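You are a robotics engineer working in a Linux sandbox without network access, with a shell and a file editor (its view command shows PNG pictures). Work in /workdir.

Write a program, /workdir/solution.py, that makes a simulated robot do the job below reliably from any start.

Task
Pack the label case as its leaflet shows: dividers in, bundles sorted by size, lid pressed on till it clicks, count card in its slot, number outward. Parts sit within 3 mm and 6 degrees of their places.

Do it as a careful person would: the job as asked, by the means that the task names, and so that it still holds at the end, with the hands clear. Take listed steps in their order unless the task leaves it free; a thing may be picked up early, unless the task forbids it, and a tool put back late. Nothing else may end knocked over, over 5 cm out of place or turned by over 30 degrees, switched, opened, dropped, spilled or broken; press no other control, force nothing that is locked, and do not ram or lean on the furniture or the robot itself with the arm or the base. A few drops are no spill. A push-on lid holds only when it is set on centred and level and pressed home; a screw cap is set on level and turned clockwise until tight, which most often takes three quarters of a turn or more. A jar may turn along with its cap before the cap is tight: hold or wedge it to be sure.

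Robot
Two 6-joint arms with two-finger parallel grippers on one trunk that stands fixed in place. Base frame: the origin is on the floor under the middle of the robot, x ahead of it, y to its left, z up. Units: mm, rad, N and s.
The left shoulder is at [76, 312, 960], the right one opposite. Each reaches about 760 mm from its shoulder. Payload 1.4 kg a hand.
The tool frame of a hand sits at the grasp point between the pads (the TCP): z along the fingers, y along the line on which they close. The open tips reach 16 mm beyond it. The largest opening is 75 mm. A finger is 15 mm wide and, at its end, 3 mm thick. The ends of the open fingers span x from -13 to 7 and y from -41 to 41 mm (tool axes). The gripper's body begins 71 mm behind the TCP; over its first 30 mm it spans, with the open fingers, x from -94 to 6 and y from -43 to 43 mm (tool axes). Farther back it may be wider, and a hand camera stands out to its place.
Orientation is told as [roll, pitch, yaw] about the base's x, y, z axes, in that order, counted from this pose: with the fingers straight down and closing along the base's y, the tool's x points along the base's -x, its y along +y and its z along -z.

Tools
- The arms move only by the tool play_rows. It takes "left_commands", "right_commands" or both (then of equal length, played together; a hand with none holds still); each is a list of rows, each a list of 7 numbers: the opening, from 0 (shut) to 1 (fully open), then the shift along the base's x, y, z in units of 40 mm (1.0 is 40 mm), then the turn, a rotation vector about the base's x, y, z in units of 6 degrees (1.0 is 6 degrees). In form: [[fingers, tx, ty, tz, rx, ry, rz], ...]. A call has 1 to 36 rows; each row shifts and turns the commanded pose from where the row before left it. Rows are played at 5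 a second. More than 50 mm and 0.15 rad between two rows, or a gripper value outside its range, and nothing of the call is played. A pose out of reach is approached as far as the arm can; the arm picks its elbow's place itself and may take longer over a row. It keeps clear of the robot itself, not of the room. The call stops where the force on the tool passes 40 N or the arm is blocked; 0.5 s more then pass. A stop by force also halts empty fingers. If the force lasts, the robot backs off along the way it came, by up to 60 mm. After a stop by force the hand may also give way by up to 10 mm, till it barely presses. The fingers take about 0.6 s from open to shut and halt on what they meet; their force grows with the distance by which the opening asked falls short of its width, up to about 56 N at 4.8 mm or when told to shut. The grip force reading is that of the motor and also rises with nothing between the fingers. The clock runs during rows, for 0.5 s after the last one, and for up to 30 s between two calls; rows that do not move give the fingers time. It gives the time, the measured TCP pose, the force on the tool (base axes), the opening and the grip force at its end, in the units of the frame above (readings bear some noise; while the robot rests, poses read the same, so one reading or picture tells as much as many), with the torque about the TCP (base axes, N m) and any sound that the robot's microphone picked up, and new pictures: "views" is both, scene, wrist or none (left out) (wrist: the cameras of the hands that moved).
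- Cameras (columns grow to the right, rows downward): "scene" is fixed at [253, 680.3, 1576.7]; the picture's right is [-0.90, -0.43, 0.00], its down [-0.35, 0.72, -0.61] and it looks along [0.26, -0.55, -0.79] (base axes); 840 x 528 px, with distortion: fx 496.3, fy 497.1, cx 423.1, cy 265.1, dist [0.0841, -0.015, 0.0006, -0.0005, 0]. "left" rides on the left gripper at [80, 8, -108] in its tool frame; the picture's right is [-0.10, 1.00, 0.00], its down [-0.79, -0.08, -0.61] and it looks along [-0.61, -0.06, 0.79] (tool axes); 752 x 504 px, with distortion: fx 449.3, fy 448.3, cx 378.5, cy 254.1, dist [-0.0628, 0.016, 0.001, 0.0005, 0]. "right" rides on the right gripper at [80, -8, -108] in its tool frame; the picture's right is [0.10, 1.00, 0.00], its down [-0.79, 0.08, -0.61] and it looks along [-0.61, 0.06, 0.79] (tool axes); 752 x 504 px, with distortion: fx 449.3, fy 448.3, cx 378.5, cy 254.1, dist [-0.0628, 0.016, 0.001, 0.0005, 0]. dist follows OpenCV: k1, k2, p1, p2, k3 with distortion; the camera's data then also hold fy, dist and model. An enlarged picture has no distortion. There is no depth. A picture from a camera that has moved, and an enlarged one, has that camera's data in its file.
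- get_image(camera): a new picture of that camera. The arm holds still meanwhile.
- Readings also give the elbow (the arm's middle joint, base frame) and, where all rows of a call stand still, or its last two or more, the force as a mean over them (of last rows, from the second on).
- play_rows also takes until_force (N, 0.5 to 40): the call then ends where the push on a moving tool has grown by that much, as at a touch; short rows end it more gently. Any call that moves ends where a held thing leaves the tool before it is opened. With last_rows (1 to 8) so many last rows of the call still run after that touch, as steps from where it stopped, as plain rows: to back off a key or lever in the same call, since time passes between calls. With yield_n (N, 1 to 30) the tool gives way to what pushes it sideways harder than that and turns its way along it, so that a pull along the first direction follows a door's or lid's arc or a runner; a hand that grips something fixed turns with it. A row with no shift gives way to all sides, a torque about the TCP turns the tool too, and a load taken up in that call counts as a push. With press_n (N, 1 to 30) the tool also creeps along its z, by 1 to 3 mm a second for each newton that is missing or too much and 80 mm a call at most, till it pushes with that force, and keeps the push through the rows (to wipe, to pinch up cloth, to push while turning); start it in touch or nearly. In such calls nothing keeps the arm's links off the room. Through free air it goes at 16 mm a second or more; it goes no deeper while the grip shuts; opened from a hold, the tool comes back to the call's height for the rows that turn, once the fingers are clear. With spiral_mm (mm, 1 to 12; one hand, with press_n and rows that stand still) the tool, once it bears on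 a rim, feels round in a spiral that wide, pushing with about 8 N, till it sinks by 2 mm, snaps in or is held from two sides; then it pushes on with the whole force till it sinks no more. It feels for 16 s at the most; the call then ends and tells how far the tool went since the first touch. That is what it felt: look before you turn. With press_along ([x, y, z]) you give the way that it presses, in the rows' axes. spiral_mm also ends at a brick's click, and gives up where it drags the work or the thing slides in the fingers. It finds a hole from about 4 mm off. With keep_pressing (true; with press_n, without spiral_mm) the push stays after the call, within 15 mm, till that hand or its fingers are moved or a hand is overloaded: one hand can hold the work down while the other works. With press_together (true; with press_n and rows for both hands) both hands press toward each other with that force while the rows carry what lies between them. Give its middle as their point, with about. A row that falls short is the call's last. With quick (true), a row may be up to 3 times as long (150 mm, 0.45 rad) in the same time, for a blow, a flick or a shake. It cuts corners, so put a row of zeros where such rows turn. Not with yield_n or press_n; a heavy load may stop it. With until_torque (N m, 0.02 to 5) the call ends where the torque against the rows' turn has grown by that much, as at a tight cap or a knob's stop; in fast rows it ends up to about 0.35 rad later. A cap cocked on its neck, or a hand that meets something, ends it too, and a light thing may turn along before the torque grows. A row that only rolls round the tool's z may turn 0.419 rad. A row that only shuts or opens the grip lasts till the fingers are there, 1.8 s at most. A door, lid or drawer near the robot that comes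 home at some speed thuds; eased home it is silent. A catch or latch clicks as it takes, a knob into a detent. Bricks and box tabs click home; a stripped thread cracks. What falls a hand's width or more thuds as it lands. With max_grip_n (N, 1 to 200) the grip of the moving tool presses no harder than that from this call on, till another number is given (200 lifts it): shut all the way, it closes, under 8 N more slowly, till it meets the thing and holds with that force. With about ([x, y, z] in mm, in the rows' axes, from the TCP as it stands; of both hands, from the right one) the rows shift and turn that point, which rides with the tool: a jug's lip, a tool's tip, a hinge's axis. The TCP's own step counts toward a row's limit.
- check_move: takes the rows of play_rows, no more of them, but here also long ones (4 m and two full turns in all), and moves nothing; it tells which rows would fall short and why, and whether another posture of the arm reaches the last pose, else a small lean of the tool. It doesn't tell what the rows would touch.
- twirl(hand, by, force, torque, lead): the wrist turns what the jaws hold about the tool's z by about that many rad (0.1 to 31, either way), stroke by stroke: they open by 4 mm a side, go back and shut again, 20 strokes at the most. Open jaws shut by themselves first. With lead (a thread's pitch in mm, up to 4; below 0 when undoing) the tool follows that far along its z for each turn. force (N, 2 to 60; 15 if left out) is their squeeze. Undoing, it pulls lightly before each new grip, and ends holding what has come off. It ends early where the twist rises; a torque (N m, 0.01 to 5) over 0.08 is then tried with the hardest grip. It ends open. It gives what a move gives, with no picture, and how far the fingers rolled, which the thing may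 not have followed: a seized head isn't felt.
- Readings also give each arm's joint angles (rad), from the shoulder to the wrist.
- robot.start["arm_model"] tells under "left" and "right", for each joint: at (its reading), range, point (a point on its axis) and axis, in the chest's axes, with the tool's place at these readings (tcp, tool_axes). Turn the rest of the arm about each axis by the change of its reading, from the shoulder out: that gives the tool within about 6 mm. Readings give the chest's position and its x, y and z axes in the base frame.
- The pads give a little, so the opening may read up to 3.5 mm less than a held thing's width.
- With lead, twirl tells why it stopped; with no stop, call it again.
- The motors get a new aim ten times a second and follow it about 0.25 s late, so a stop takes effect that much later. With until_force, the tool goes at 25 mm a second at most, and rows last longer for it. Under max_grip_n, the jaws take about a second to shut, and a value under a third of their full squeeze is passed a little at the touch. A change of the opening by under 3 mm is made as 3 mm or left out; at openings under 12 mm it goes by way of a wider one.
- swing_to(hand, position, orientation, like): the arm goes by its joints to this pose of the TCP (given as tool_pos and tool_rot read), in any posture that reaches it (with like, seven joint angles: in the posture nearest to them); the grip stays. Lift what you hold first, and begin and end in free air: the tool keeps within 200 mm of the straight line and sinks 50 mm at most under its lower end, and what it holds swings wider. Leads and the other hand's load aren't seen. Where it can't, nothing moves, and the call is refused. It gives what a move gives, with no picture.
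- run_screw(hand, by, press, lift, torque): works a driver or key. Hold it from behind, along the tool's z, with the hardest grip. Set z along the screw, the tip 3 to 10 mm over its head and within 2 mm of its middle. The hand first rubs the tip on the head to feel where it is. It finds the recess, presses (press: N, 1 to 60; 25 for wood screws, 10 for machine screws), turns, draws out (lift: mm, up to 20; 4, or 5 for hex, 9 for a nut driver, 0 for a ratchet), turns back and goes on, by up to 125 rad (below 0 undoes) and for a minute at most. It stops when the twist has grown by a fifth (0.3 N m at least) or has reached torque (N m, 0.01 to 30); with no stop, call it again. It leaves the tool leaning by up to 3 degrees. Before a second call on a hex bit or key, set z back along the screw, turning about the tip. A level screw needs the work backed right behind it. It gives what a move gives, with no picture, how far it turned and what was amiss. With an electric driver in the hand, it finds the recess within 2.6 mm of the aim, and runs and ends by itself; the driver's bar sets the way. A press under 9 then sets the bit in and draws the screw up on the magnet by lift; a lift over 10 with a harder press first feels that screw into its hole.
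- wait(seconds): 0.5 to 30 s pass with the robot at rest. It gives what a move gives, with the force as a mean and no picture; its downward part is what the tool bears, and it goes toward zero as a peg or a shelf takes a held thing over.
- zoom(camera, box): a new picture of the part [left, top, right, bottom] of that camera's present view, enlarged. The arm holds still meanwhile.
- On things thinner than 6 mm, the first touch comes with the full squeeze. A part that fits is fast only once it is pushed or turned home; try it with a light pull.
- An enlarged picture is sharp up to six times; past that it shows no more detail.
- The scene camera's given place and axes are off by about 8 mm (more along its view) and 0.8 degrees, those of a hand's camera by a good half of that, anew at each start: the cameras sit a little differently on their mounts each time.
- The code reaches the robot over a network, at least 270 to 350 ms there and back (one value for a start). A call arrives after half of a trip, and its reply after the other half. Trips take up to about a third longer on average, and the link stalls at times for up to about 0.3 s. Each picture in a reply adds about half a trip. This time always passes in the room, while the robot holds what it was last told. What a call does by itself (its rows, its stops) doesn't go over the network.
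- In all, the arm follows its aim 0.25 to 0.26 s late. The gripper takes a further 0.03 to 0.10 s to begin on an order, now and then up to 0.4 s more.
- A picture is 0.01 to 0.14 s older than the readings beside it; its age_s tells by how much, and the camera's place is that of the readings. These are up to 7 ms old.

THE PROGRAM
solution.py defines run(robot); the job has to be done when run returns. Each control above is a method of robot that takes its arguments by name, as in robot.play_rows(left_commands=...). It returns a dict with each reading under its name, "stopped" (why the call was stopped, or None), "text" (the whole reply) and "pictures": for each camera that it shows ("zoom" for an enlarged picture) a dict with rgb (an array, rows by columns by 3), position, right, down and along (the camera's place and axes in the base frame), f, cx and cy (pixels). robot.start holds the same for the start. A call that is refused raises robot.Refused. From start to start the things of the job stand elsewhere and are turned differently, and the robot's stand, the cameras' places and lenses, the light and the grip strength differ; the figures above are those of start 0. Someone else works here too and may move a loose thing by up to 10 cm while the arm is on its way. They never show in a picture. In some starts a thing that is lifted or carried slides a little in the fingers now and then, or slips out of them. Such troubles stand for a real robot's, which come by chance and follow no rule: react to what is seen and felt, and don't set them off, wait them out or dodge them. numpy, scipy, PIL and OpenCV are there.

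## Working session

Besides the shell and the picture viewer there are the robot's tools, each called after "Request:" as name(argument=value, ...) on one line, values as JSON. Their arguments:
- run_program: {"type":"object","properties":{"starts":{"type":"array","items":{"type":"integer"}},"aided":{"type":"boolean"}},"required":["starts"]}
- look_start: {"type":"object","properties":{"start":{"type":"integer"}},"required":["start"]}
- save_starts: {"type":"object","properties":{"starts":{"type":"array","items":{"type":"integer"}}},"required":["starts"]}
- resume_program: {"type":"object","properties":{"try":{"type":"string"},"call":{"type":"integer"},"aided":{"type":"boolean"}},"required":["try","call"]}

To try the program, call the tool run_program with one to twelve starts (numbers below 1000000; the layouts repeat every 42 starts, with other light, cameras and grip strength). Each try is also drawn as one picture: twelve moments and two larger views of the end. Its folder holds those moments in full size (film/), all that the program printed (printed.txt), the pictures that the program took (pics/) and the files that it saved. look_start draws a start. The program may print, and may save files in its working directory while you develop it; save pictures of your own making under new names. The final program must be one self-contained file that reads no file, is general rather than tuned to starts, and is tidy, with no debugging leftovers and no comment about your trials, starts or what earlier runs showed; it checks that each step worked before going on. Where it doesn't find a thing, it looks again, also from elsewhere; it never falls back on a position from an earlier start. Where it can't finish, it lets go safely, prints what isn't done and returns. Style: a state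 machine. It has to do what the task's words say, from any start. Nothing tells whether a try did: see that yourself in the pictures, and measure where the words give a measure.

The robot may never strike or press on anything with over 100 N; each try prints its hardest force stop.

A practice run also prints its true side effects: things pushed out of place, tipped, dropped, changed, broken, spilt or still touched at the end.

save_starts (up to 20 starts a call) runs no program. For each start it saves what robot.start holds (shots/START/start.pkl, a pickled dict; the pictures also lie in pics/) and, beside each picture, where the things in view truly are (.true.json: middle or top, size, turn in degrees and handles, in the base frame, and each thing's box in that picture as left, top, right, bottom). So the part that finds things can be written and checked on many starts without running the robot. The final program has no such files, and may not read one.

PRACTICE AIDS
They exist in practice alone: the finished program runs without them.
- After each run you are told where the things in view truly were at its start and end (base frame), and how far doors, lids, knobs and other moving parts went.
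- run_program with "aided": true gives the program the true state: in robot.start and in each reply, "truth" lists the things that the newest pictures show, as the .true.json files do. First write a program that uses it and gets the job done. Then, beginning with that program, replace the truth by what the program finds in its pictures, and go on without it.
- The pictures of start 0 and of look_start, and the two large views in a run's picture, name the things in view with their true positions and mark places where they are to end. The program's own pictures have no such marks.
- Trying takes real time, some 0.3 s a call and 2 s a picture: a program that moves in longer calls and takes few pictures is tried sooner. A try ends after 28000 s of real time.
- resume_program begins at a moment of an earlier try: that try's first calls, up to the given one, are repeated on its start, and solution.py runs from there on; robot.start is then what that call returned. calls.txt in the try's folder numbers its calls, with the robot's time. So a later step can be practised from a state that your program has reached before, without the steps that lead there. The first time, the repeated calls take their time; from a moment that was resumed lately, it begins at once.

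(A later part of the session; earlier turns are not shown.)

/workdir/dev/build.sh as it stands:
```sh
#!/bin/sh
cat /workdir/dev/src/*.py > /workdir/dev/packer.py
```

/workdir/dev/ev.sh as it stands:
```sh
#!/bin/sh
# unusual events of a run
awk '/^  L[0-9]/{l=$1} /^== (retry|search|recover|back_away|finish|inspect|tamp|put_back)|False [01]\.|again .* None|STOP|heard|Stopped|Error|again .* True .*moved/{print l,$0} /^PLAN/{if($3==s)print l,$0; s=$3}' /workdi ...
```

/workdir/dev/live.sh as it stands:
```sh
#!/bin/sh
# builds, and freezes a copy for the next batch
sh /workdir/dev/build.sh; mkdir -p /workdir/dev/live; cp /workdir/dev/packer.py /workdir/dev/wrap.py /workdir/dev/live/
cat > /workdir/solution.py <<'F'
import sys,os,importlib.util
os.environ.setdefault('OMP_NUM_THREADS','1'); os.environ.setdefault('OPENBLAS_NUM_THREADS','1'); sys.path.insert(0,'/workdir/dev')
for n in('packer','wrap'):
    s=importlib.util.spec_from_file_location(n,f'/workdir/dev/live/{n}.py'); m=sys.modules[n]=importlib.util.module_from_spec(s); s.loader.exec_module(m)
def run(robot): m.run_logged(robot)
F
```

Request:
run_program(starts=[233,234,236,237,238,239,240,241,242,243,244,245])

```text
start 233: the program ran to its end; ended at 666 s after 404 calls; force stops 0; side effects: none; picture: runs/026_start233/film.png
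truly, at the start (base frame, mm): divider middle [550.0, 295.0, 753.0], turned 0.0 degrees; divider middle [495.0, 295.0, 753.0], turned 0.0 degrees; xxl label bundle middle [353.0, 283.0, 752.0], turned 39.0 degrees; xxxl label bundle middle [281.0, 221.0, 752.0], turned 176.0 degrees; xl label bundle middle [308.0, 155.0, 752.0], turned -85.0 degrees; xxxl label bundle middle [317.0, 89.0, 752.0], turned -173.0 degrees; xxxl label bundle middle [332.0, -41.0, 752.0], turned -144.0 degrees; xxl label bundle middle [278.0, -108.0, 752.0], turned 101.0 degrees; xl label bundle middle [261.0, -283.0, 748.0], turned -57.0 degrees; xxxl label bundle middle [459.0, -211.0, 752.0], turned 106.0 degrees; xxl label bundle middle [474.0, -142.0, 752.0], turned 29.0 degrees; count card middle [440.0, 295.0, 760.0], turned -90.0 degrees; case lid middle [400.0, 50.0, 764.0], turned -90.0 degrees; l label bundle middle [308.0, 15.0, 752.0], turned -94.0 degrees; green work board middle [435.0, 50.0, 740.0], turned -90.0 degrees; spare label bundle middle [335.0, -328.0, 742.0], turned -84.0 degrees
truly, at the end (base frame, mm): divider middle [527.0, 127.0, 757.0], turned -90.0 degrees; divider middle [527.0, 30.0, 757.0], turned -90.0 degrees; xxl label bundle middle [528.0, 107.0, 756.0], turned 90.0 degrees; xxxl label bundle middle [527.0, -74.0, 756.0], turned 90.0 degrees; xl label bundle middle [527.0, 147.0, 756.0], turned -90.0 degrees; xxxl label bundle middle [527.0, 10.0, 756.0], turned -90.0 degrees; xxxl label bundle middle [527.0, -46.0, 756.0], turned 90.0 degrees; xxl label bundle middle [527.0, 79.0, 756.0], turned -90.0 degrees; xl label bundle middle [527.0, 175.0, 756.0], turned -90.0 degrees; xxxl label bundle middle [528.0, -18.0, 756.0], turned 90.0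 degrees; xxl label bundle middle [527.0, 50.0, 756.0], turned 90.0 degrees; count card middle [477.0, -66.0, 764.0], turned -90.0 degrees; case lid middle [528.0, 50.0, 773.0], turned -90.0 degrees; small square tray middle [370.0, -440.0, 741.0], turned -90.0 degrees; spare label bundle middle [335.0, -328.0, 742.0], turned -84.0 degrees; thread reel middle [415.0, -330.0, 757.0], turned 90.0 degrees
The case is packed.

start 234: the program ran to its end; ended at 772 s after 470 calls; force stops 0; side effects: none; picture: runs/026_start234/film.png
truly, at the start (base frame, mm): divider middle [500.0, 245.0, 753.0], turned 0.0 degrees; divider middle [445.0, 245.0, 753.0], turned 0.0 degrees; xxl label bundle middle [250.0, 278.0, 752.0], turned 94.0 degrees; xxxl label bundle middle [222.0, 127.0, 752.0], turned 24.0 degrees; xl label bundle middle [288.0, 97.0, 752.0], turned 168.0 degrees; xxxl label bundle middle [213.0, 25.0, 750.0], turned 94.0 degrees; xxxl label bundle middle [252.0, -105.0, 752.0], turned -83.0 degrees; xxl label bundle middle [291.0, -195.0, 752.0], turned 6.0 degrees; xl label bundle middle [202.0, -260.0, 746.0], turned -11.0 degrees; xxxl label bundle middle [385.0, -251.0, 752.0], turned -65.0 degrees; xxl label bundle middle [462.0, -281.0, 752.0], turned -64.0 degrees; count card middle [390.0, 245.0, 760.0], turned -90.0 degrees; case lid middle [350.0, 0.0, 764.0], turned -90.0 degrees; l label bundle middle [258.0, -35.0, 752.0], turned -94.0 degrees; green work board middle [385.0, 0.0, 740.0], turned -90.0 degrees; label case middle [463.0, 0.0, 748.0], turned -90.0 degrees
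truly, at the end (base frame, mm): divider middle [477.0, 76.0, 757.0], turned -90.0 degrees; divider middle [477.0, -20.0, 757.0], turned 90.0 degrees; xxl label bundle middle [476.0, 1.0, 756.0], turned -90.0 degrees; xxxl label bundle middle [476.0, -97.0, 756.0], turned -90.0 degrees; xl label bundle middle [478.0, 97.0, 756.0], turned -90.0 degrees; xxxl label bundle middle [477.0, -125.0, 756.0], turned -90.0 degrees; xxxl label bundle middle [476.0, -68.0, 756.0], turned -90.0 degrees; xxl label bundle middle [477.0, 57.0, 756.0], turned 90.0 degrees; xl label bundle middle [478.0, 125.0, 756.0], turned 90.0 degrees; xxxl label bundle middle [477.0, -40.0, 756.0], turned -90.0 degrees; xxl label bundle middle [476.0, 29.0, 756.0], turned -90.0 degrees; count card middle [426.0, -116.0, 764.0], turned -90.0 degrees; case lid middle [477.0, 0.0, 773.0], turned -90.0 degrees; small square tray middle [320.0, -490.0, 741.0], turned -90.0 degrees; thread reel middle [365.0, -380.0, 757.0], turned 90.0 degrees; spare label bundle middle [285.0, -378.0, 742.0], turned -84.0 degrees
The case is packed.

start 236: the program ran to its end; ended at 661 s after 430 calls; force stops 0; side effects: none; picture: runs/026_start236/film.png
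truly, at the start (base frame, mm): divider middle [550.0, 245.0, 753.0], turned 0.0 degrees; divider middle [495.0, 245.0, 753.0], turned 0.0 degrees; xxl label bundle middle [349.0, 240.0, 752.0], turned 107.0 degrees; xxxl label bundle middle [302.0, 175.0, 752.0], turned -83.0 degrees; xl label bundle middle [308.0, 105.0, 752.0], turned -85.0 degrees; xxxl label bundle middle [302.0, 35.0, 752.0], turned -95.0 degrees; xxxl label bundle middle [278.0, -115.0, 752.0], turned 58.0 degrees; xxl label bundle middle [308.0, -175.0, 752.0], turned -99.0 degrees; xl label bundle middle [358.0, -317.0, 752.0], turned 120.0 degrees; xxxl label bundle middle [458.0, -199.0, 752.0], turned 35.0 degrees; xxl label bundle middle [502.0, -270.0, 752.0], turned -124.0 degrees; count card middle [440.0, 245.0, 760.0], turned -90.0 degrees; case lid middle [400.0, 0.0, 764.0], turned -90.0 degrees; l label bundle middle [308.0, -35.0, 752.0], turned -94.0 degrees; square mast middle [547.0, 660.0, 840.0], turned -90.0 degrees; mast block middle [547.0, 660.0, 750.0], turned -90.0 degrees
truly, at the end (base frame, mm): divider middle [528.0, 76.0, 757.0], turned -90.0 degrees; divider middle [527.0, -21.0, 757.0], turned -90.0 degrees; xxl label bundle middle [528.0, 56.0, 756.0], turned 90.0 degrees; xxxl label bundle middle [527.0, -126.0, 756.0], turned -90.0 degrees; xl label bundle middle [527.0, 95.0, 756.0], turned -90.0 degrees; xxxl label bundle middle [527.0, -69.0, 756.0], turned -90.0 degrees; xxxl label bundle middle [526.0, -98.0, 756.0], turned 90.0 degrees; xxl label bundle middle [527.0, 28.0, 756.0], turned -90.0 degrees; xl label bundle middle [527.0, 125.0, 756.0], turned 90.0 degrees; xxxl label bundle middle [528.0, -40.0, 756.0], turned 90.0 degrees; xxl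 label bundle middle [528.0, 0.0, 756.0], turned -89.0 degrees; count card middle [475.0, -117.0, 764.0], turned -90.0 degrees; case lid middle [527.0, 0.0, 773.0], turned -90.0 degrees; small square tray middle [370.0, -490.0, 741.0], turned -90.0 degrees; spare label bundle middle [335.0, -378.0, 742.0], turned -84.0 degrees; thread reel middle [415.0, -380.0, 757.0], turned 90.0 degrees
The case is packed.

start 237: the program ran to its end; ended at 673 s after 405 calls; force stops 0; side effects: none; picture: runs/026_start237/film.png
truly, at the start (base frame, mm): divider middle [500.0, 295.0, 753.0], turned 0.0 degrees; divider middle [445.0, 295.0, 753.0], turned 0.0 degrees; xxl label bundle middle [221.0, 340.0, 752.0], turned 9.0 degrees; xxxl label bundle middle [268.0, 247.0, 752.0], turned 117.0 degrees; xl label bundle middle [237.0, 171.0, 752.0], turned 68.0 degrees; xxxl label bundle middle [290.0, 71.0, 752.0], turned -4.0 degrees; xxxl label bundle middle [252.0, -55.0, 752.0], turned -83.0 degrees; xxl label bundle middle [212.0, -115.0, 750.0], turned 137.0 degrees; xl label bundle middle [281.0, -199.0, 752.0], turned -54.0 degrees; xxxl label bundle middle [349.0, -145.0, 752.0], turned -76.0 degrees; xxl label bundle middle [443.0, -201.0, 752.0], turned 55.0 degrees; count card middle [390.0, 295.0, 760.0], turned -90.0 degrees; case lid middle [350.0, 50.0, 764.0], turned -90.0 degrees; l label bundle middle [258.0, 15.0, 752.0], turned -94.0 degrees; green work board middle [385.0, 50.0, 740.0], turned -90.0 degrees; label case middle [463.0, 50.0, 748.0], turned -90.0 degrees
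truly, at the end (base frame, mm): divider middle [477.0, 126.0, 757.0], turned -90.0 degrees; divider middle [477.0, 30.0, 757.0], turned -90.0 degrees; xxl label bundle middle [476.0, 107.0, 756.0], turned 90.0 degrees; xxxl label bundle middle [476.0, -75.0, 756.0], turned 90.0 degrees; xl label bundle middle [476.0, 146.0, 756.0], turned 90.0 degrees; xxxl label bundle middle [476.0, -18.0, 756.0], turned -90.0 degrees; xxxl label bundle middle [476.0, -47.0, 756.0], turned -90.0 degrees; xxl label bundle middle [477.0, 50.0, 756.0], turned 90.0 degrees; xl label bundle middle [477.0, 175.0, 756.0], turned -89.0 degrees; xxxl label bundle middle [477.0, 10.0, 756.0], turned -90.0 degrees; xxl label bundle middle [476.0, 79.0, 756.0], turned 90.0 degrees; count card middle [427.0, -66.0, 764.0], turned -90.0 degrees; case lid middle [477.0, 50.0, 773.0], turned -90.0 degrees; small square tray middle [320.0, -440.0, 741.0], turned -90.0 degrees; thread reel middle [365.0, -330.0, 757.0], turned 90.0 degrees; spare label bundle middle [285.0, -328.0, 742.0], turned -84.0 degrees
The case is packed.

start 238: the program ran to its end; ended at 757 s after 473 calls; force stops 0; side effects: none; picture: runs/026_start238/film.png
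truly, at the start (base frame, mm): divider middle [600.0, 295.0, 753.0], turned 0.0 degrees; divider middle [545.0, 295.0, 753.0], turned 0.0 degrees; xxl label bundle middle [378.0, 332.0, 752.0], turned -65.0 degrees; xxxl label bundle middle [390.0, 177.0, 752.0], turned 9.0 degrees; xl label bundle middle [335.0, 159.0, 752.0], turned 72.0 degrees; xxxl label bundle middle [372.0, 93.0, 752.0], turned 72.0 degrees; xxxl label bundle middle [352.0, -55.0, 752.0], turned -83.0 degrees; xxl label bundle middle [339.0, -138.0, 752.0], turned 120.0 degrees; xl label bundle middle [405.0, -267.0, 752.0], turned -71.0 degrees; xxxl label bundle middle [476.0, -210.0, 752.0], turned -74.0 degrees; xxl label bundle middle [582.0, -240.0, 752.0], turned 146.0 degrees; count card middle [490.0, 295.0, 760.0], turned -90.0 degrees; case lid middle [450.0, 50.0, 764.0], turned -90.0 degrees; l label bundle middle [358.0, 15.0, 752.0], turned -94.0 degrees; green work board middle [485.0, 50.0, 740.0], turned -90.0 degrees; spare label bundle middle [385.0, -328.0, 742.0], turned -84.0 degrees
truly, at the end (base frame, mm): divider middle [575.0, 127.0, 757.0], turned -91.0 degrees; divider middle [574.0, 30.0, 757.0], turned -91.0 degrees; xxl label bundle middle [575.0, 107.0, 756.0], turned -90.0 degrees; xxxl label bundle middle [573.0, -75.0, 756.0], turned -90.0 degrees; xl label bundle middle [575.0, 146.0, 756.0], turned 89.0 degrees; xxxl label bundle middle [572.0, -46.0, 756.0], turned 89.0 degrees; xxxl label bundle middle [573.0, 11.0, 756.0], turned -90.0 degrees; xxl label bundle middle [576.0, 79.0, 756.0], turned 90.0 degrees; xl label bundle middle [576.0, 174.0, 756.0], turned -91.0 degrees; xxxl label bundle middle [573.0, -18.0, 756.0], turned -90.0 degrees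; xxl label bundle middle [576.0, 50.0, 756.0], turned -91.0 degrees; count card middle [523.0, -66.0, 764.0], turned -91.0 degrees; case lid middle [574.0, 50.0, 773.0], turned -90.0 degrees; small square tray middle [420.0, -440.0, 741.0], turned -90.0 degrees; spare label bundle middle [385.0, -328.0, 742.0], turned -84.0 degrees; thread reel middle [465.0, -330.0, 757.0], turned 90.0 degrees
The case is packed.

start 239: the program ran to its end; ended at 827 s after 442 calls; force stops 0; side effects: none; picture: runs/026_start239/film.png
truly, at the start (base frame, mm): divider middle [500.0, 245.0, 753.0], turned 0.0 degrees; divider middle [445.0, 245.0, 753.0], turned 0.0 degrees; xxl label bundle middle [293.0, 257.0, 752.0], turned 123.0 degrees; xxxl label bundle middle [211.0, 172.0, 750.0], turned -99.0 degrees; xl label bundle middle [258.0, 105.0, 752.0], turned -85.0 degrees; xxxl label bundle middle [278.0, 35.0, 752.0], turned 160.0 degrees; xxxl label bundle middle [252.0, -105.0, 752.0], turned -83.0 degrees; xxl label bundle middle [225.0, -156.0, 752.0], turned 81.0 degrees; xl label bundle middle [228.0, -297.0, 752.0], turned 78.0 degrees; xxxl label bundle middle [335.0, -212.0, 752.0], turned -101.0 degrees; xxl label bundle middle [479.0, -251.0, 752.0], turned 131.0 degrees; count card middle [390.0, 245.0, 760.0], turned -90.0 degrees; case lid middle [350.0, 0.0, 764.0], turned -90.0 degrees; l label bundle middle [258.0, -35.0, 752.0], turned -94.0 degrees; green work board middle [385.0, 0.0, 740.0], turned -90.0 degrees; label case middle [463.0, 0.0, 748.0], turned -90.0 degrees
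truly, at the end (base frame, mm): divider middle [476.0, 75.0, 757.0], turned -90.0 degrees; divider middle [476.0, -21.0, 757.0], turned -90.0 degrees; xxl label bundle middle [475.0, 56.0, 756.0], turned 91.0 degrees; xxxl label bundle middle [476.0, -126.0, 756.0], turned 90.0 degrees; xl label bundle middle [475.0, 94.0, 756.0], turned -89.0 degrees; xxxl label bundle middle [476.0, -69.0, 756.0], turned 91.0 degrees; xxxl label bundle middle [476.0, -98.0, 756.0], turned -89.0 degrees; xxl label bundle middle [477.0, -1.0, 756.0], turned -90.0 degrees; xl label bundle middle [475.0, 124.0, 756.0], turned 91.0 degrees; xxxl label bundle middle [476.0, -41.0, 756.0], turned -89.0 degrees; xxl label bundle middle [476.0, 27.0, 756.0], turned 91.0 degrees; count card middle [427.0, -118.0, 764.0], turned -89.0 degrees; case lid middle [476.0, -1.0, 773.0], turned -89.0 degrees; small square tray middle [320.0, -490.0, 741.0], turned -90.0 degrees; thread reel middle [365.0, -380.0, 757.0], turned 90.0 degrees; spare label bundle middle [285.0, -378.0, 742.0], turned -84.0 degrees
The case is packed.

start 240: the program ran to its end; ended at 1053 s after 550 calls; force stops 0; side effects: none; picture: runs/026_start240/film.png
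truly, at the start (base frame, mm): divider middle [650.0, 145.0, 753.0], turned 0.0 degrees; divider middle [595.0, 145.0, 753.0], turned 0.0 degrees; xxl label bundle middle [473.0, 155.0, 752.0], turned -31.0 degrees; xxxl label bundle middle [377.0, 73.0, 752.0], turned 143.0 degrees; xl label bundle middle [408.0, 5.0, 752.0], turned -85.0 degrees; xxxl label bundle middle [359.0, -51.0, 749.0], turned 118.0 degrees; xxxl label bundle middle [413.0, -212.0, 752.0], turned -53.0 degrees; xxl label bundle middle [455.0, -288.0, 752.0], turned 162.0 degrees; xl label bundle middle [451.0, -397.0, 752.0], turned 178.0 degrees; xxxl label bundle middle [528.0, -305.0, 752.0], turned 92.0 degrees; xxl label bundle middle [626.0, -364.0, 752.0], turned 156.0 degrees; count card middle [540.0, 145.0, 760.0], turned -90.0 degrees; case lid middle [500.0, -100.0, 764.0], turned -90.0 degrees; l label bundle middle [408.0, -135.0, 752.0], turned -94.0 degrees; green work board middle [535.0, -100.0, 740.0], turned -90.0 degrees; spare label bundle middle [435.0, -478.0, 742.0], turned -84.0 degrees
truly, at the end (base frame, mm): divider middle [575.0, 34.0, 757.0], turned 91.0 degrees; divider middle [576.0, -62.0, 757.0], turned 91.0 degrees; xxl label bundle middle [574.0, 16.0, 756.0], turned -89.0 degrees; xxxl label bundle middle [577.0, -109.0, 756.0], turned 91.0 degrees; xl label bundle middle [574.0, 55.0, 756.0], turned -89.0 degrees; xxxl label bundle middle [357.0, -51.0, 749.0], turned 118.0 degrees; xxxl label bundle middle [577.0, -138.0, 756.0], turned -89.0 degrees; xxl label bundle middle [575.0, -14.0, 756.0], turned 91.0 degrees; xl label bundle middle [573.0, 84.0, 756.0], turned -88.0 degrees; xxxl label bundle middle [576.0, -81.0, 756.0], turned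 92.0 degrees; xxl label bundle middle [576.0, -43.0, 756.0], turned 91.0 degrees; count card middle [538.0, 146.0, 760.0], turned -90.0 degrees; case lid middle [464.0, -129.0, 764.0], turned -90.0 degrees; spare label bundle middle [435.0, -478.0, 742.0], turned -84.0 degrees; small square tray middle [470.0, -590.0, 741.0], turned -90.0 degrees; thread reel middle [515.0, -480.0, 757.0], turned 90.0 degrees
Stopped: too many tries at the xxxl
Not done: xxxl, lid, card

start 241: the program ran to its end; ended at 709 s after 435 calls; force stops 0; side effects: none; picture: runs/026_start241/film.png
truly, at the start (base frame, mm): divider middle [600.0, 295.0, 753.0], turned 0.0 degrees; divider middle [545.0, 295.0, 753.0], turned 0.0 degrees; xxl label bundle middle [421.0, 366.0, 752.0], turned -115.0 degrees; xxxl label bundle middle [420.0, 274.0, 752.0], turned -31.0 degrees; xl label bundle middle [323.0, 142.0, 752.0], turned 158.0 degrees; xxxl label bundle middle [307.0, 82.0, 748.0], turned -83.0 degrees; xxxl label bundle middle [352.0, -55.0, 752.0], turned -83.0 degrees; xxl label bundle middle [370.0, -125.0, 752.0], turned 116.0 degrees; xl label bundle middle [323.0, -211.0, 752.0], turned 142.0 degrees; xxxl label bundle middle [464.0, -145.0, 752.0], turned 157.0 degrees; xxl label bundle middle [525.0, -167.0, 752.0], turned -2.0 degrees; count card middle [490.0, 295.0, 760.0], turned -90.0 degrees; case lid middle [450.0, 50.0, 764.0], turned -90.0 degrees; l label bundle middle [358.0, 15.0, 752.0], turned -94.0 degrees; green work board middle [485.0, 50.0, 740.0], turned -90.0 degrees; label case middle [563.0, 50.0, 748.0], turned -90.0 degrees
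truly, at the end (base frame, mm): divider middle [576.0, 128.0, 757.0], turned -90.0 degrees; divider middle [575.0, 31.0, 757.0], turned -90.0 degrees; xxl label bundle middle [576.0, 109.0, 756.0], turned -91.0 degrees; xxxl label bundle middle [575.0, 11.0, 756.0], turned -90.0 degrees; xl label bundle middle [576.0, 147.0, 756.0], turned 89.0 degrees; xxxl label bundle middle [575.0, -74.0, 756.0], turned -90.0 degrees; xxxl label bundle middle [575.0, -45.0, 756.0], turned -91.0 degrees; xxl label bundle middle [575.0, 80.0, 756.0], turned 90.0 degrees; xl label bundle middle [575.0, 176.0, 756.0], turned -91.0 degrees; xxxl label bundle middle [575.0, -17.0, 756.0], turned 90.0 degrees; xxl label bundle middle [577.0, 51.0, 756.0], turned -90.0 degrees; count card middle [525.0, -64.0, 764.0], turned -90.0 degrees; case lid middle [576.0, 51.0, 773.0], turned -90.0 degrees; small square tray middle [420.0, -440.0, 741.0], turned -90.0 degrees; spare label bundle middle [385.0, -328.0, 742.0], turned -84.0 degrees; thread reel middle [465.0, -330.0, 757.0], turned 90.0 degrees
The case is packed.

start 242: the program ran to its end; ended at 972 s after 559 calls; force stops 0; side effects: none; picture: runs/026_start242/film.png
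truly, at the start (base frame, mm): divider middle [650.0, 145.0, 753.0], turned 0.0 degrees; divider middle [595.0, 145.0, 753.0], turned 0.0 degrees; xxl label bundle middle [362.0, 173.0, 750.0], turned 121.0 degrees; xxxl label bundle middle [383.0, 100.0, 752.0], turned 156.0 degrees; xl label bundle middle [388.0, 4.0, 752.0], turned -159.0 degrees; xxxl label bundle middle [394.0, -83.0, 752.0], turned -126.0 degrees; xxxl label bundle middle [388.0, -201.0, 752.0], turned -73.0 degrees; xxl label bundle middle [408.0, -275.0, 752.0], turned -99.0 degrees; xl label bundle middle [426.0, -411.0, 752.0], turned -78.0 degrees; xxxl label bundle middle [478.0, -301.0, 752.0], turned -144.0 degrees; xxl label bundle middle [591.0, -341.0, 752.0], turned 127.0 degrees; count card middle [540.0, 145.0, 760.0], turned -90.0 degrees; case lid middle [488.0, -58.0, 764.0], turned -90.0 degrees; l label bundle middle [408.0, -135.0, 752.0], turned -94.0 degrees; square mast middle [647.0, 560.0, 840.0], turned -90.0 degrees; green work board middle [535.0, -100.0, 740.0], turned -90.0 degrees
truly, at the end (base frame, mm): divider middle [610.0, -28.0, 757.0], turned 92.0 degrees; divider middle [614.0, -124.0, 757.0], turned 92.0 degrees; xxl label bundle middle [610.0, -48.0, 756.0], turned 92.0 degrees; xxxl label bundle middle [614.0, -144.0, 756.0], turned 92.0 degrees; xl label bundle middle [608.0, -8.0, 756.0], turned -88.0 degrees; xxl label bundle middle [612.0, -105.0, 756.0], turned -87.0 degrees; xl label bundle middle [607.0, 20.0, 756.0], turned -88.0 degrees; xxxl label bundle middle [615.0, -172.0, 756.0], turned -88.0 degrees; xxl label bundle middle [611.0, -77.0, 756.0], turned 92.0 degrees; count card middle [567.0, -222.0, 764.0], turned -88.0 degrees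; case lid middle [613.0, -104.0, 773.0], turned -87.0 degrees; spare label bundle middle [435.0, -478.0, 742.0], turned -84.0 degrees; small square tray middle [470.0, -590.0, 741.0], turned -90.0 degrees; thread reel middle [515.0, -480.0, 757.0], turned 90.0 degrees; square mast middle [647.0, 560.0, 840.0], turned -90.0 degrees; mast block middle [647.0, 560.0, 750.0], turned -90.0 degrees
The case is packed.

start 243: the program ran to its end; ended at 753 s after 471 calls; force stops 0; side effects: none; picture: runs/026_start243/film.png
truly, at the start (base frame, mm): divider middle [650.0, 245.0, 753.0], turned 0.0 degrees; divider middle [595.0, 245.0, 753.0], turned 0.0 degrees; xxl label bundle middle [436.0, 263.0, 752.0], turned -119.0 degrees; xxxl label bundle middle [385.0, 181.0, 752.0], turned 166.0 degrees; xl label bundle middle [408.0, 105.0, 752.0], turned -85.0 degrees; xxxl label bundle middle [410.0, 45.0, 752.0], turned 150.0 degrees; xxxl label bundle middle [402.0, -105.0, 752.0], turned -83.0 degrees; xxl label bundle middle [409.0, -188.0, 752.0], turned 154.0 degrees; xl label bundle middle [380.0, -309.0, 752.0], turned 95.0 degrees; xxxl label bundle middle [523.0, -208.0, 752.0], turned 44.0 degrees; xxl label bundle middle [629.0, -264.0, 752.0], turned 104.0 degrees; count card middle [540.0, 245.0, 760.0], turned -90.0 degrees; case lid middle [500.0, 0.0, 764.0], turned -90.0 degrees; l label bundle middle [408.0, -35.0, 752.0], turned -94.0 degrees; green work board middle [535.0, 0.0, 740.0], turned -90.0 degrees; spare label bundle middle [435.0, -378.0, 742.0], turned -84.0 degrees
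truly, at the end (base frame, mm): divider middle [624.0, 76.0, 757.0], turned 90.0 degrees; divider middle [623.0, -21.0, 757.0], turned 90.0 degrees; xxl label bundle middle [624.0, 56.0, 756.0], turned -90.0 degrees; xxxl label bundle middle [623.0, -98.0, 756.0], turned 90.0 degrees; xl label bundle middle [623.0, 95.0, 756.0], turned -91.0 degrees; xxxl label bundle middle [622.0, -127.0, 756.0], turned 90.0 degrees; xxxl label bundle middle [622.0, -40.0, 756.0], turned -91.0 degrees; xxl label bundle middle [624.0, 28.0, 756.0], turned 90.0 degrees; xl label bundle middle [624.0, 125.0, 756.0], turned 89.0 degrees; xxxl label bundle middle [622.0, -69.0, 756.0], turned 90.0 degrees; xxl label bundle middle [625.0, -1.0, 756.0], turned 90.0 degrees; count card middle [572.0, -117.0, 764.0], turned -90.0 degrees; case lid middle [623.0, -1.0, 773.0], turned -90.0 degrees; small square tray middle [470.0, -490.0, 741.0], turned -90.0 degrees; spare label bundle middle [435.0, -378.0, 742.0], turned -84.0 degrees; thread reel middle [515.0, -380.0, 757.0], turned 90.0 degrees
The case is packed.

start 244: the program ran to its end; ended at 790 s after 481 calls; force stops 0; side effects: none; picture: runs/026_start244/film.png
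truly, at the start (base frame, mm): divider middle [650.0, 345.0, 753.0], turned 0.0 degrees; divider middle [595.0, 345.0, 753.0], turned 0.0 degrees; xxl label bundle middle [410.0, 413.0, 752.0], turned -140.0 degrees; xxxl label bundle middle [402.0, 275.0, 752.0], turned -83.0 degrees; xl label bundle middle [371.0, 196.0, 752.0], turned -65.0 degrees; xxxl label bundle middle [423.0, 135.0, 752.0], turned 29.0 degrees; xxxl label bundle middle [394.0, 9.0, 752.0], turned 19.0 degrees; xxl label bundle middle [404.0, -64.0, 752.0], turned 39.0 degrees; xl label bundle middle [358.0, -162.0, 749.0], turned -73.0 degrees; xxxl label bundle middle [478.0, -103.0, 752.0], turned -18.0 degrees; xxl label bundle middle [614.0, -186.0, 752.0], turned 48.0 degrees; count card middle [540.0, 345.0, 760.0], turned -90.0 degrees; case lid middle [500.0, 100.0, 764.0], turned -90.0 degrees; l label bundle middle [408.0, 65.0, 752.0], turned -94.0 degrees; small square tray middle [470.0, -390.0, 741.0], turned -90.0 degrees; spare label bundle middle [435.0, -278.0, 742.0], turned -84.0 degrees
truly, at the end (base frame, mm): divider middle [627.0, 178.0, 757.0], turned -90.0 degrees; divider middle [627.0, 82.0, 757.0], turned -90.0 degrees; xxl label bundle middle [626.0, 130.0, 756.0], turned 90.0 degrees; xxxl label bundle middle [625.0, 6.0, 756.0], turned -91.0 degrees; xl label bundle middle [628.0, 198.0, 756.0], turned -90.0 degrees; xxxl label bundle middle [627.0, 62.0, 756.0], turned 90.0 degrees; xxxl label bundle middle [625.0, 34.0, 756.0], turned 90.0 degrees; xxl label bundle middle [626.0, 158.0, 756.0], turned 90.0 degrees; xl label bundle middle [627.0, 227.0, 756.0], turned -91.0 degrees; xxxl label bundle middle [626.0, -23.0, 756.0], turned -91.0 degrees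; xxl label bundle middle [627.0, 102.0, 756.0], turned 91.0 degrees; count card middle [575.0, -14.0, 764.0], turned -90.0 degrees; case lid middle [626.0, 102.0, 773.0], turned -90.0 degrees; small square tray middle [470.0, -390.0, 741.0], turned -90.0 degrees; spare label bundle middle [435.0, -278.0, 742.0], turned -84.0 degrees; thread reel middle [515.0, -280.0, 757.0], turned 90.0 degrees
The case is packed.

start 245: the program ran to its end; ended at 803 s after 477 calls; force stops 0; side effects: none; picture: runs/026_start245/film.png
truly, at the start (base frame, mm): divider middle [650.0, 145.0, 753.0], turned 0.0 degrees; divider middle [595.0, 145.0, 753.0], turned 0.0 degrees; xxl label bundle middle [378.0, 142.0, 752.0], turned -42.0 degrees; xxxl label bundle middle [372.0, 55.0, 752.0], turned 68.0 degrees; xl label bundle middle [384.0, -20.0, 752.0], turned -111.0 degrees; xxxl label bundle middle [424.0, -80.0, 752.0], turned 2.0 degrees; xxxl label bundle middle [397.0, -193.0, 752.0], turned -53.0 degrees; xxl label bundle middle [429.0, -264.0, 752.0], turned -146.0 degrees; xl label bundle middle [380.0, -385.0, 752.0], turned 173.0 degrees; xxxl label bundle middle [461.0, -340.0, 752.0], turned -173.0 degrees; xxl label bundle middle [598.0, -368.0, 752.0], turned 142.0 degrees; count card middle [540.0, 145.0, 760.0], turned -90.0 degrees; case lid middle [500.0, -100.0, 764.0], turned -90.0 degrees; l label bundle middle [408.0, -135.0, 752.0], turned -94.0 degrees; green work board middle [535.0, -100.0, 740.0], turned -90.0 degrees; label case middle [613.0, -100.0, 748.0], turned -90.0 degrees
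truly, at the end (base frame, mm): divider middle [623.0, -21.0, 757.0], turned 91.0 degrees; divider middle [624.0, -118.0, 757.0], turned 91.0 degrees; xxl label bundle middle [624.0, -41.0, 756.0], turned -89.0 degrees; xxxl label bundle middle [625.0, -165.0, 756.0], turned 91.0 degrees; xl label bundle middle [624.0, -1.0, 756.0], turned -89.0 degrees; xxxl label bundle middle [626.0, -223.0, 756.0], turned -89.0 degrees; xxxl label bundle middle [625.0, -194.0, 756.0], turned -89.0 degrees; xxl label bundle middle [624.0, -99.0, 756.0], turned -89.0 degrees; xl label bundle middle [622.0, 27.0, 756.0], turned -89.0 degrees; xxxl label bundle middle [625.0, -137.0, 756.0], turned -89.0 degrees; xxl label bundle middle [623.0, -69.0, 756.0], turned 91.0 degrees; count card middle [575.0, -215.0, 764.0], turned -89.0 degrees; case lid middle [625.0, -98.0, 773.0], turned -89.0 degrees; spare label bundle middle [435.0, -478.0, 742.0], turned -84.0 degrees; small square tray middle [470.0, -590.0, 741.0], turned -90.0 degrees; thread reel middle [515.0, -480.0, 757.0], turned 90.0 degrees
The case is packed.
```

View /workdir/runs/026_start242/film.png

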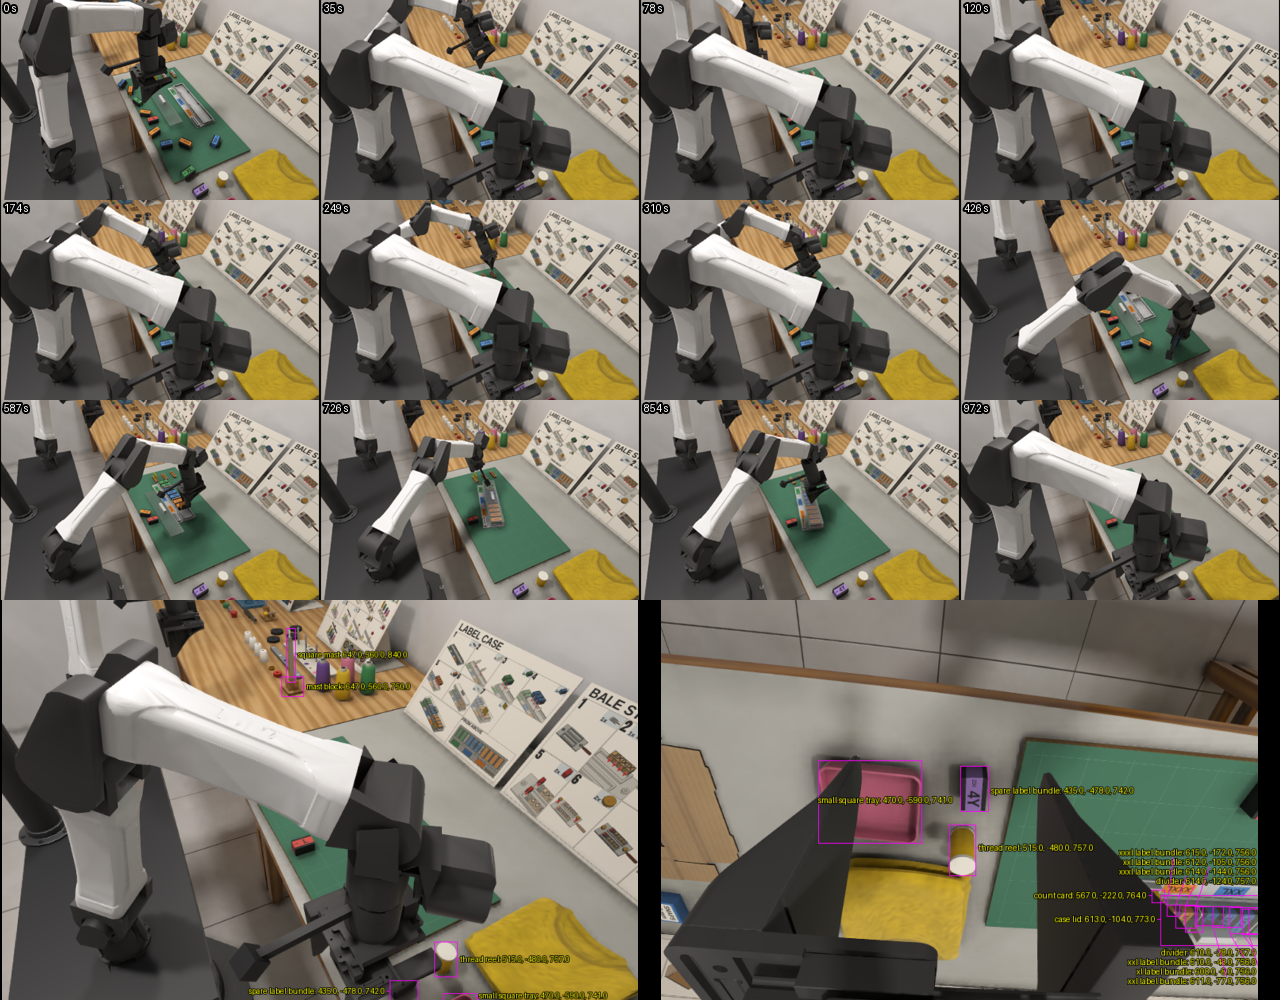

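```bash
cd /workdir/dev && cp packer.py good_026.py && sh live.sh
```

```text
(no output)
```

Request:
run_program(starts=[240], aided=true)

```text
start 240: the program ran to its end; ended at 851 s after 527 calls; force stops 0; side effects: none; picture: runs/027_start240/film.png
truly, at the start (base frame, mm): divider middle [650.0, 145.0, 753.0], turned 0.0 degrees; divider middle [595.0, 145.0, 753.0], turned 0.0 degrees; xxl label bundle middle [473.0, 155.0, 752.0], turned -31.0 degrees; xxxl label bundle middle [377.0, 73.0, 752.0], turned 143.0 degrees; xl label bundle middle [408.0, 5.0, 752.0], turned -85.0 degrees; xxxl label bundle middle [359.0, -51.0, 749.0], turned 118.0 degrees; xxxl label bundle middle [413.0, -212.0, 752.0], turned -53.0 degrees; xxl label bundle middle [455.0, -288.0, 752.0], turned 162.0 degrees; xl label bundle middle [451.0, -397.0, 752.0], turned 178.0 degrees; xxxl label bundle middle [528.0, -305.0, 752.0], turned 92.0 degrees; xxl label bundle middle [626.0, -364.0, 752.0], turned 156.0 degrees; count card middle [540.0, 145.0, 760.0], turned -90.0 degrees; case lid middle [500.0, -100.0, 764.0], turned -90.0 degrees; l label bundle middle [408.0, -135.0, 752.0], turned -94.0 degrees; green work board middle [535.0, -100.0, 740.0], turned -90.0 degrees; spare label bundle middle [435.0, -478.0, 742.0], turned -84.0 degrees
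truly, at the end (base frame, mm): divider middle [626.0, -22.0, 757.0], turned 90.0 degrees; divider middle [627.0, -118.0, 757.0], turned 90.0 degrees; xxl label bundle middle [627.0, -41.0, 756.0], turned -90.0 degrees; xxxl label bundle middle [627.0, -167.0, 756.0], turned 91.0 degrees; xl label bundle middle [625.0, -2.0, 756.0], turned -90.0 degrees; xxxl label bundle middle [627.0, -195.0, 756.0], turned 90.0 degrees; xxxl label bundle middle [628.0, -223.0, 756.0], turned -90.0 degrees; xxl label bundle middle [626.0, -69.0, 756.0], turned 90.0 degrees; xl label bundle middle [626.0, 26.0, 756.0], turned -90.0 degrees; xxxl label bundle middle [628.0, -138.0, 756.0], turned 91.0 degrees; xxl label bundle middle [627.0, -98.0, 756.0], turned 90.0 degrees; count card middle [577.0, -214.0, 764.0], turned -90.0 degrees; case lid middle [627.0, -98.0, 773.0], turned -90.0 degrees; spare label bundle middle [435.0, -478.0, 742.0], turned -84.0 degrees; small square tray middle [470.0, -590.0, 741.0], turned -90.0 degrees; thread reel middle [515.0, -480.0, 757.0], turned 90.0 degrees
The case is packed. [2, 1, 1, 1, 1, 1, 2, 1, 1, 2, 1, 1, 1]
```

```bash
cd /workdir/runs && ls 026_start240 026_start240/pics | head -20; ls 026_start240/pics | wc -l; tail -150 026_start240/calls.txt | cut -c1-150 | head -60; cd ../dev; sh ev.sh 027_start240; grep -n 'xxxl' ../runs/027_start240/out.txt | grep -v again | cut -c1-170
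```

```text
026_start240:
calls.txt
film
film.png
pics
printed.txt
solution.py

026_start240/pics:
000_left.json
000_left.png
000_right.json
000_right.png
000_scene.json
000_scene.png
004_right.json
004_right.png
007_right.json
007_right.png
010_right.json
390
401 664.8 s play_rows
402 665.1 s get_image
403 668.6 s play_rows
404 668.9 s get_image
405 674.2 s play_rows
406 679.3 s play_rows
407 679.6 s get_image
408 684.3 s play_rows
409 684.6 s get_image
410 686.5 s play_rows
411 688.2 s play_rows
412 689.2 s play_rows
413 690.6 s play_rows
414 692.4 s play_rows
415 693.8 s play_rows
416 695.2 s play_rows
417 696.5 s play_rows
418 698.6 s play_rows
419 698.9 s get_image
420 703.2 s play_rows
421 703.5 s get_image
422 710.6 s play_rows
423 710.9 s get_image
424 713.5 s play_rows
425 713.8 s get_image
426 717.6 s play_rows
427 717.9 s get_image
428 722.1 s play_rows
429 722.5 s get_image
430 726.5 s play_rows
431 726.8 s get_image
432 731.2 s play_rows
433 736.3 s play_rows
434 736.6 s get_image
435 741.5 s play_rows
436 741.8 s get_image
437 745.3 s play_rows
438 745.6 s get_image
439 748.8 s play_rows
440 749.1 s get_image
441 752.9 s play_rows
442 753.2 s get_image
443 759.8 s play_rows
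444 760.1 s get_image
445 770.8 s play_rows
446 774.9 s play_rows
447 775.2 s get_image
448 778.3 s play_rows
449 778.6 s get_image
450 781.9 s play_rows
451 782.2 s get_image
452 786.5 s play_rows
453 786.9 s get_image
454 791.6 s play_rows
455 791.9 s get_image
456 796.7 s play_rows
457 797.0 s get_image
458 802.8 s play_rows
459 807.7 s play_rows
460 808.0 s get_image
L7 == search #18 
L11 again cloth False 0.10/96 at [-274 51 13] [88 -4 129] moved [0 0 0] [0 0 0] 
L16 == search #40 
L16 PLAN step 0 lid at [-128 1 12] right w 56 gap 7 slide cost -29 grip [0 -3 0] skew 0
L18 PLAN step 0 case at [-1 -0 0] left w 3 gap 7 slide cost 13 grip [0 -45 0] skew 0
L20 PLAN step 0 divider at [-33 245 13] left w 2 gap 7 relay cost 7 grip [0 -27 180] skew 6
L26 PLAN step 0 divider at [-60 135 17] right w 2 gap 7 pack cost 2 grip [0 -36 180] skew 0
L82 == put_back #276 
L86 PLAN step 6 xxl at [-4 -243 12] right w 27 gap 7 pack cost 3 grip [0 -42 0] skew 0
L115 PLAN step 9 xxxl at [-269 49 8] right w 27 gap 7 pack cost 1 grip [0 -15 180] skew 0
L138 == inspect #432 
L148 #465 t734 r n15 g0 d [0 0 0] w 55 58  {'press_n': 26, 'press_along': [0, 0, -1]} EXTRA {'heard': 'snap'}
L151 PLAN step 12 card at [-88 245 20] left w 2 gap 7 pack cost 2 grip [0 30 0] skew 0
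L158 == inspect #524 
L159 == finish #526 
7:  new xxxl [ -99.43 -205.14   12.  ] [0. 0. 2.] False  ERR [ 0.2 -0.1 -0. ]
25:  new xxxl [-214.37 -112.07   12.  ] [-0.  0. 37.] True  ERR [ 0.2 -0.1 -0. ]
43:  new xxxl [-250.44  173.52   11.99] [-0. -0. 53.] True  ERR [ 0.2  0.5 -0. ]
476:PLAN step 7 xxxl at [ -99. -205.   12.] right w 27.8 gap 7.0 pack cost 2.23 grip [  0. -21.   0.] skew 0 target [  0. -40.  16.] [ 0.  0. -0.]
512:PLAN step 8 xxxl at [-251.  173.   12.] right w 27.8 gap 7.0 pack cost 1.36 grip [  0. -18.   0.] skew 0 target [  0. -68.  16.] [ 0.  0. -0.]
548:PLAN step 9 xxxl at [-214. -113.   12.] right w 27.8 gap 3.5 pack cost 2.19 grip [  0. -24.   0.] skew 0 target [ -0. -97.  16.] [0. 0. 0.]
554:PLAN step 9 xxxl at [-269.   49.    8.] right w 27.8 gap 7.0 pack cost 1.53 grip [  0. -15. 180.] skew 0 target [  0. -97.  16.] [  0.   0. 180.]
592:PLAN step 10 xxxl at [-214. -112.   12.] right w 27.8 gap 3.5 pack cost 1.46 grip [  0. -15.   0.] skew 0 target [  -0. -125.   16.] [0. 0. 0.]
```

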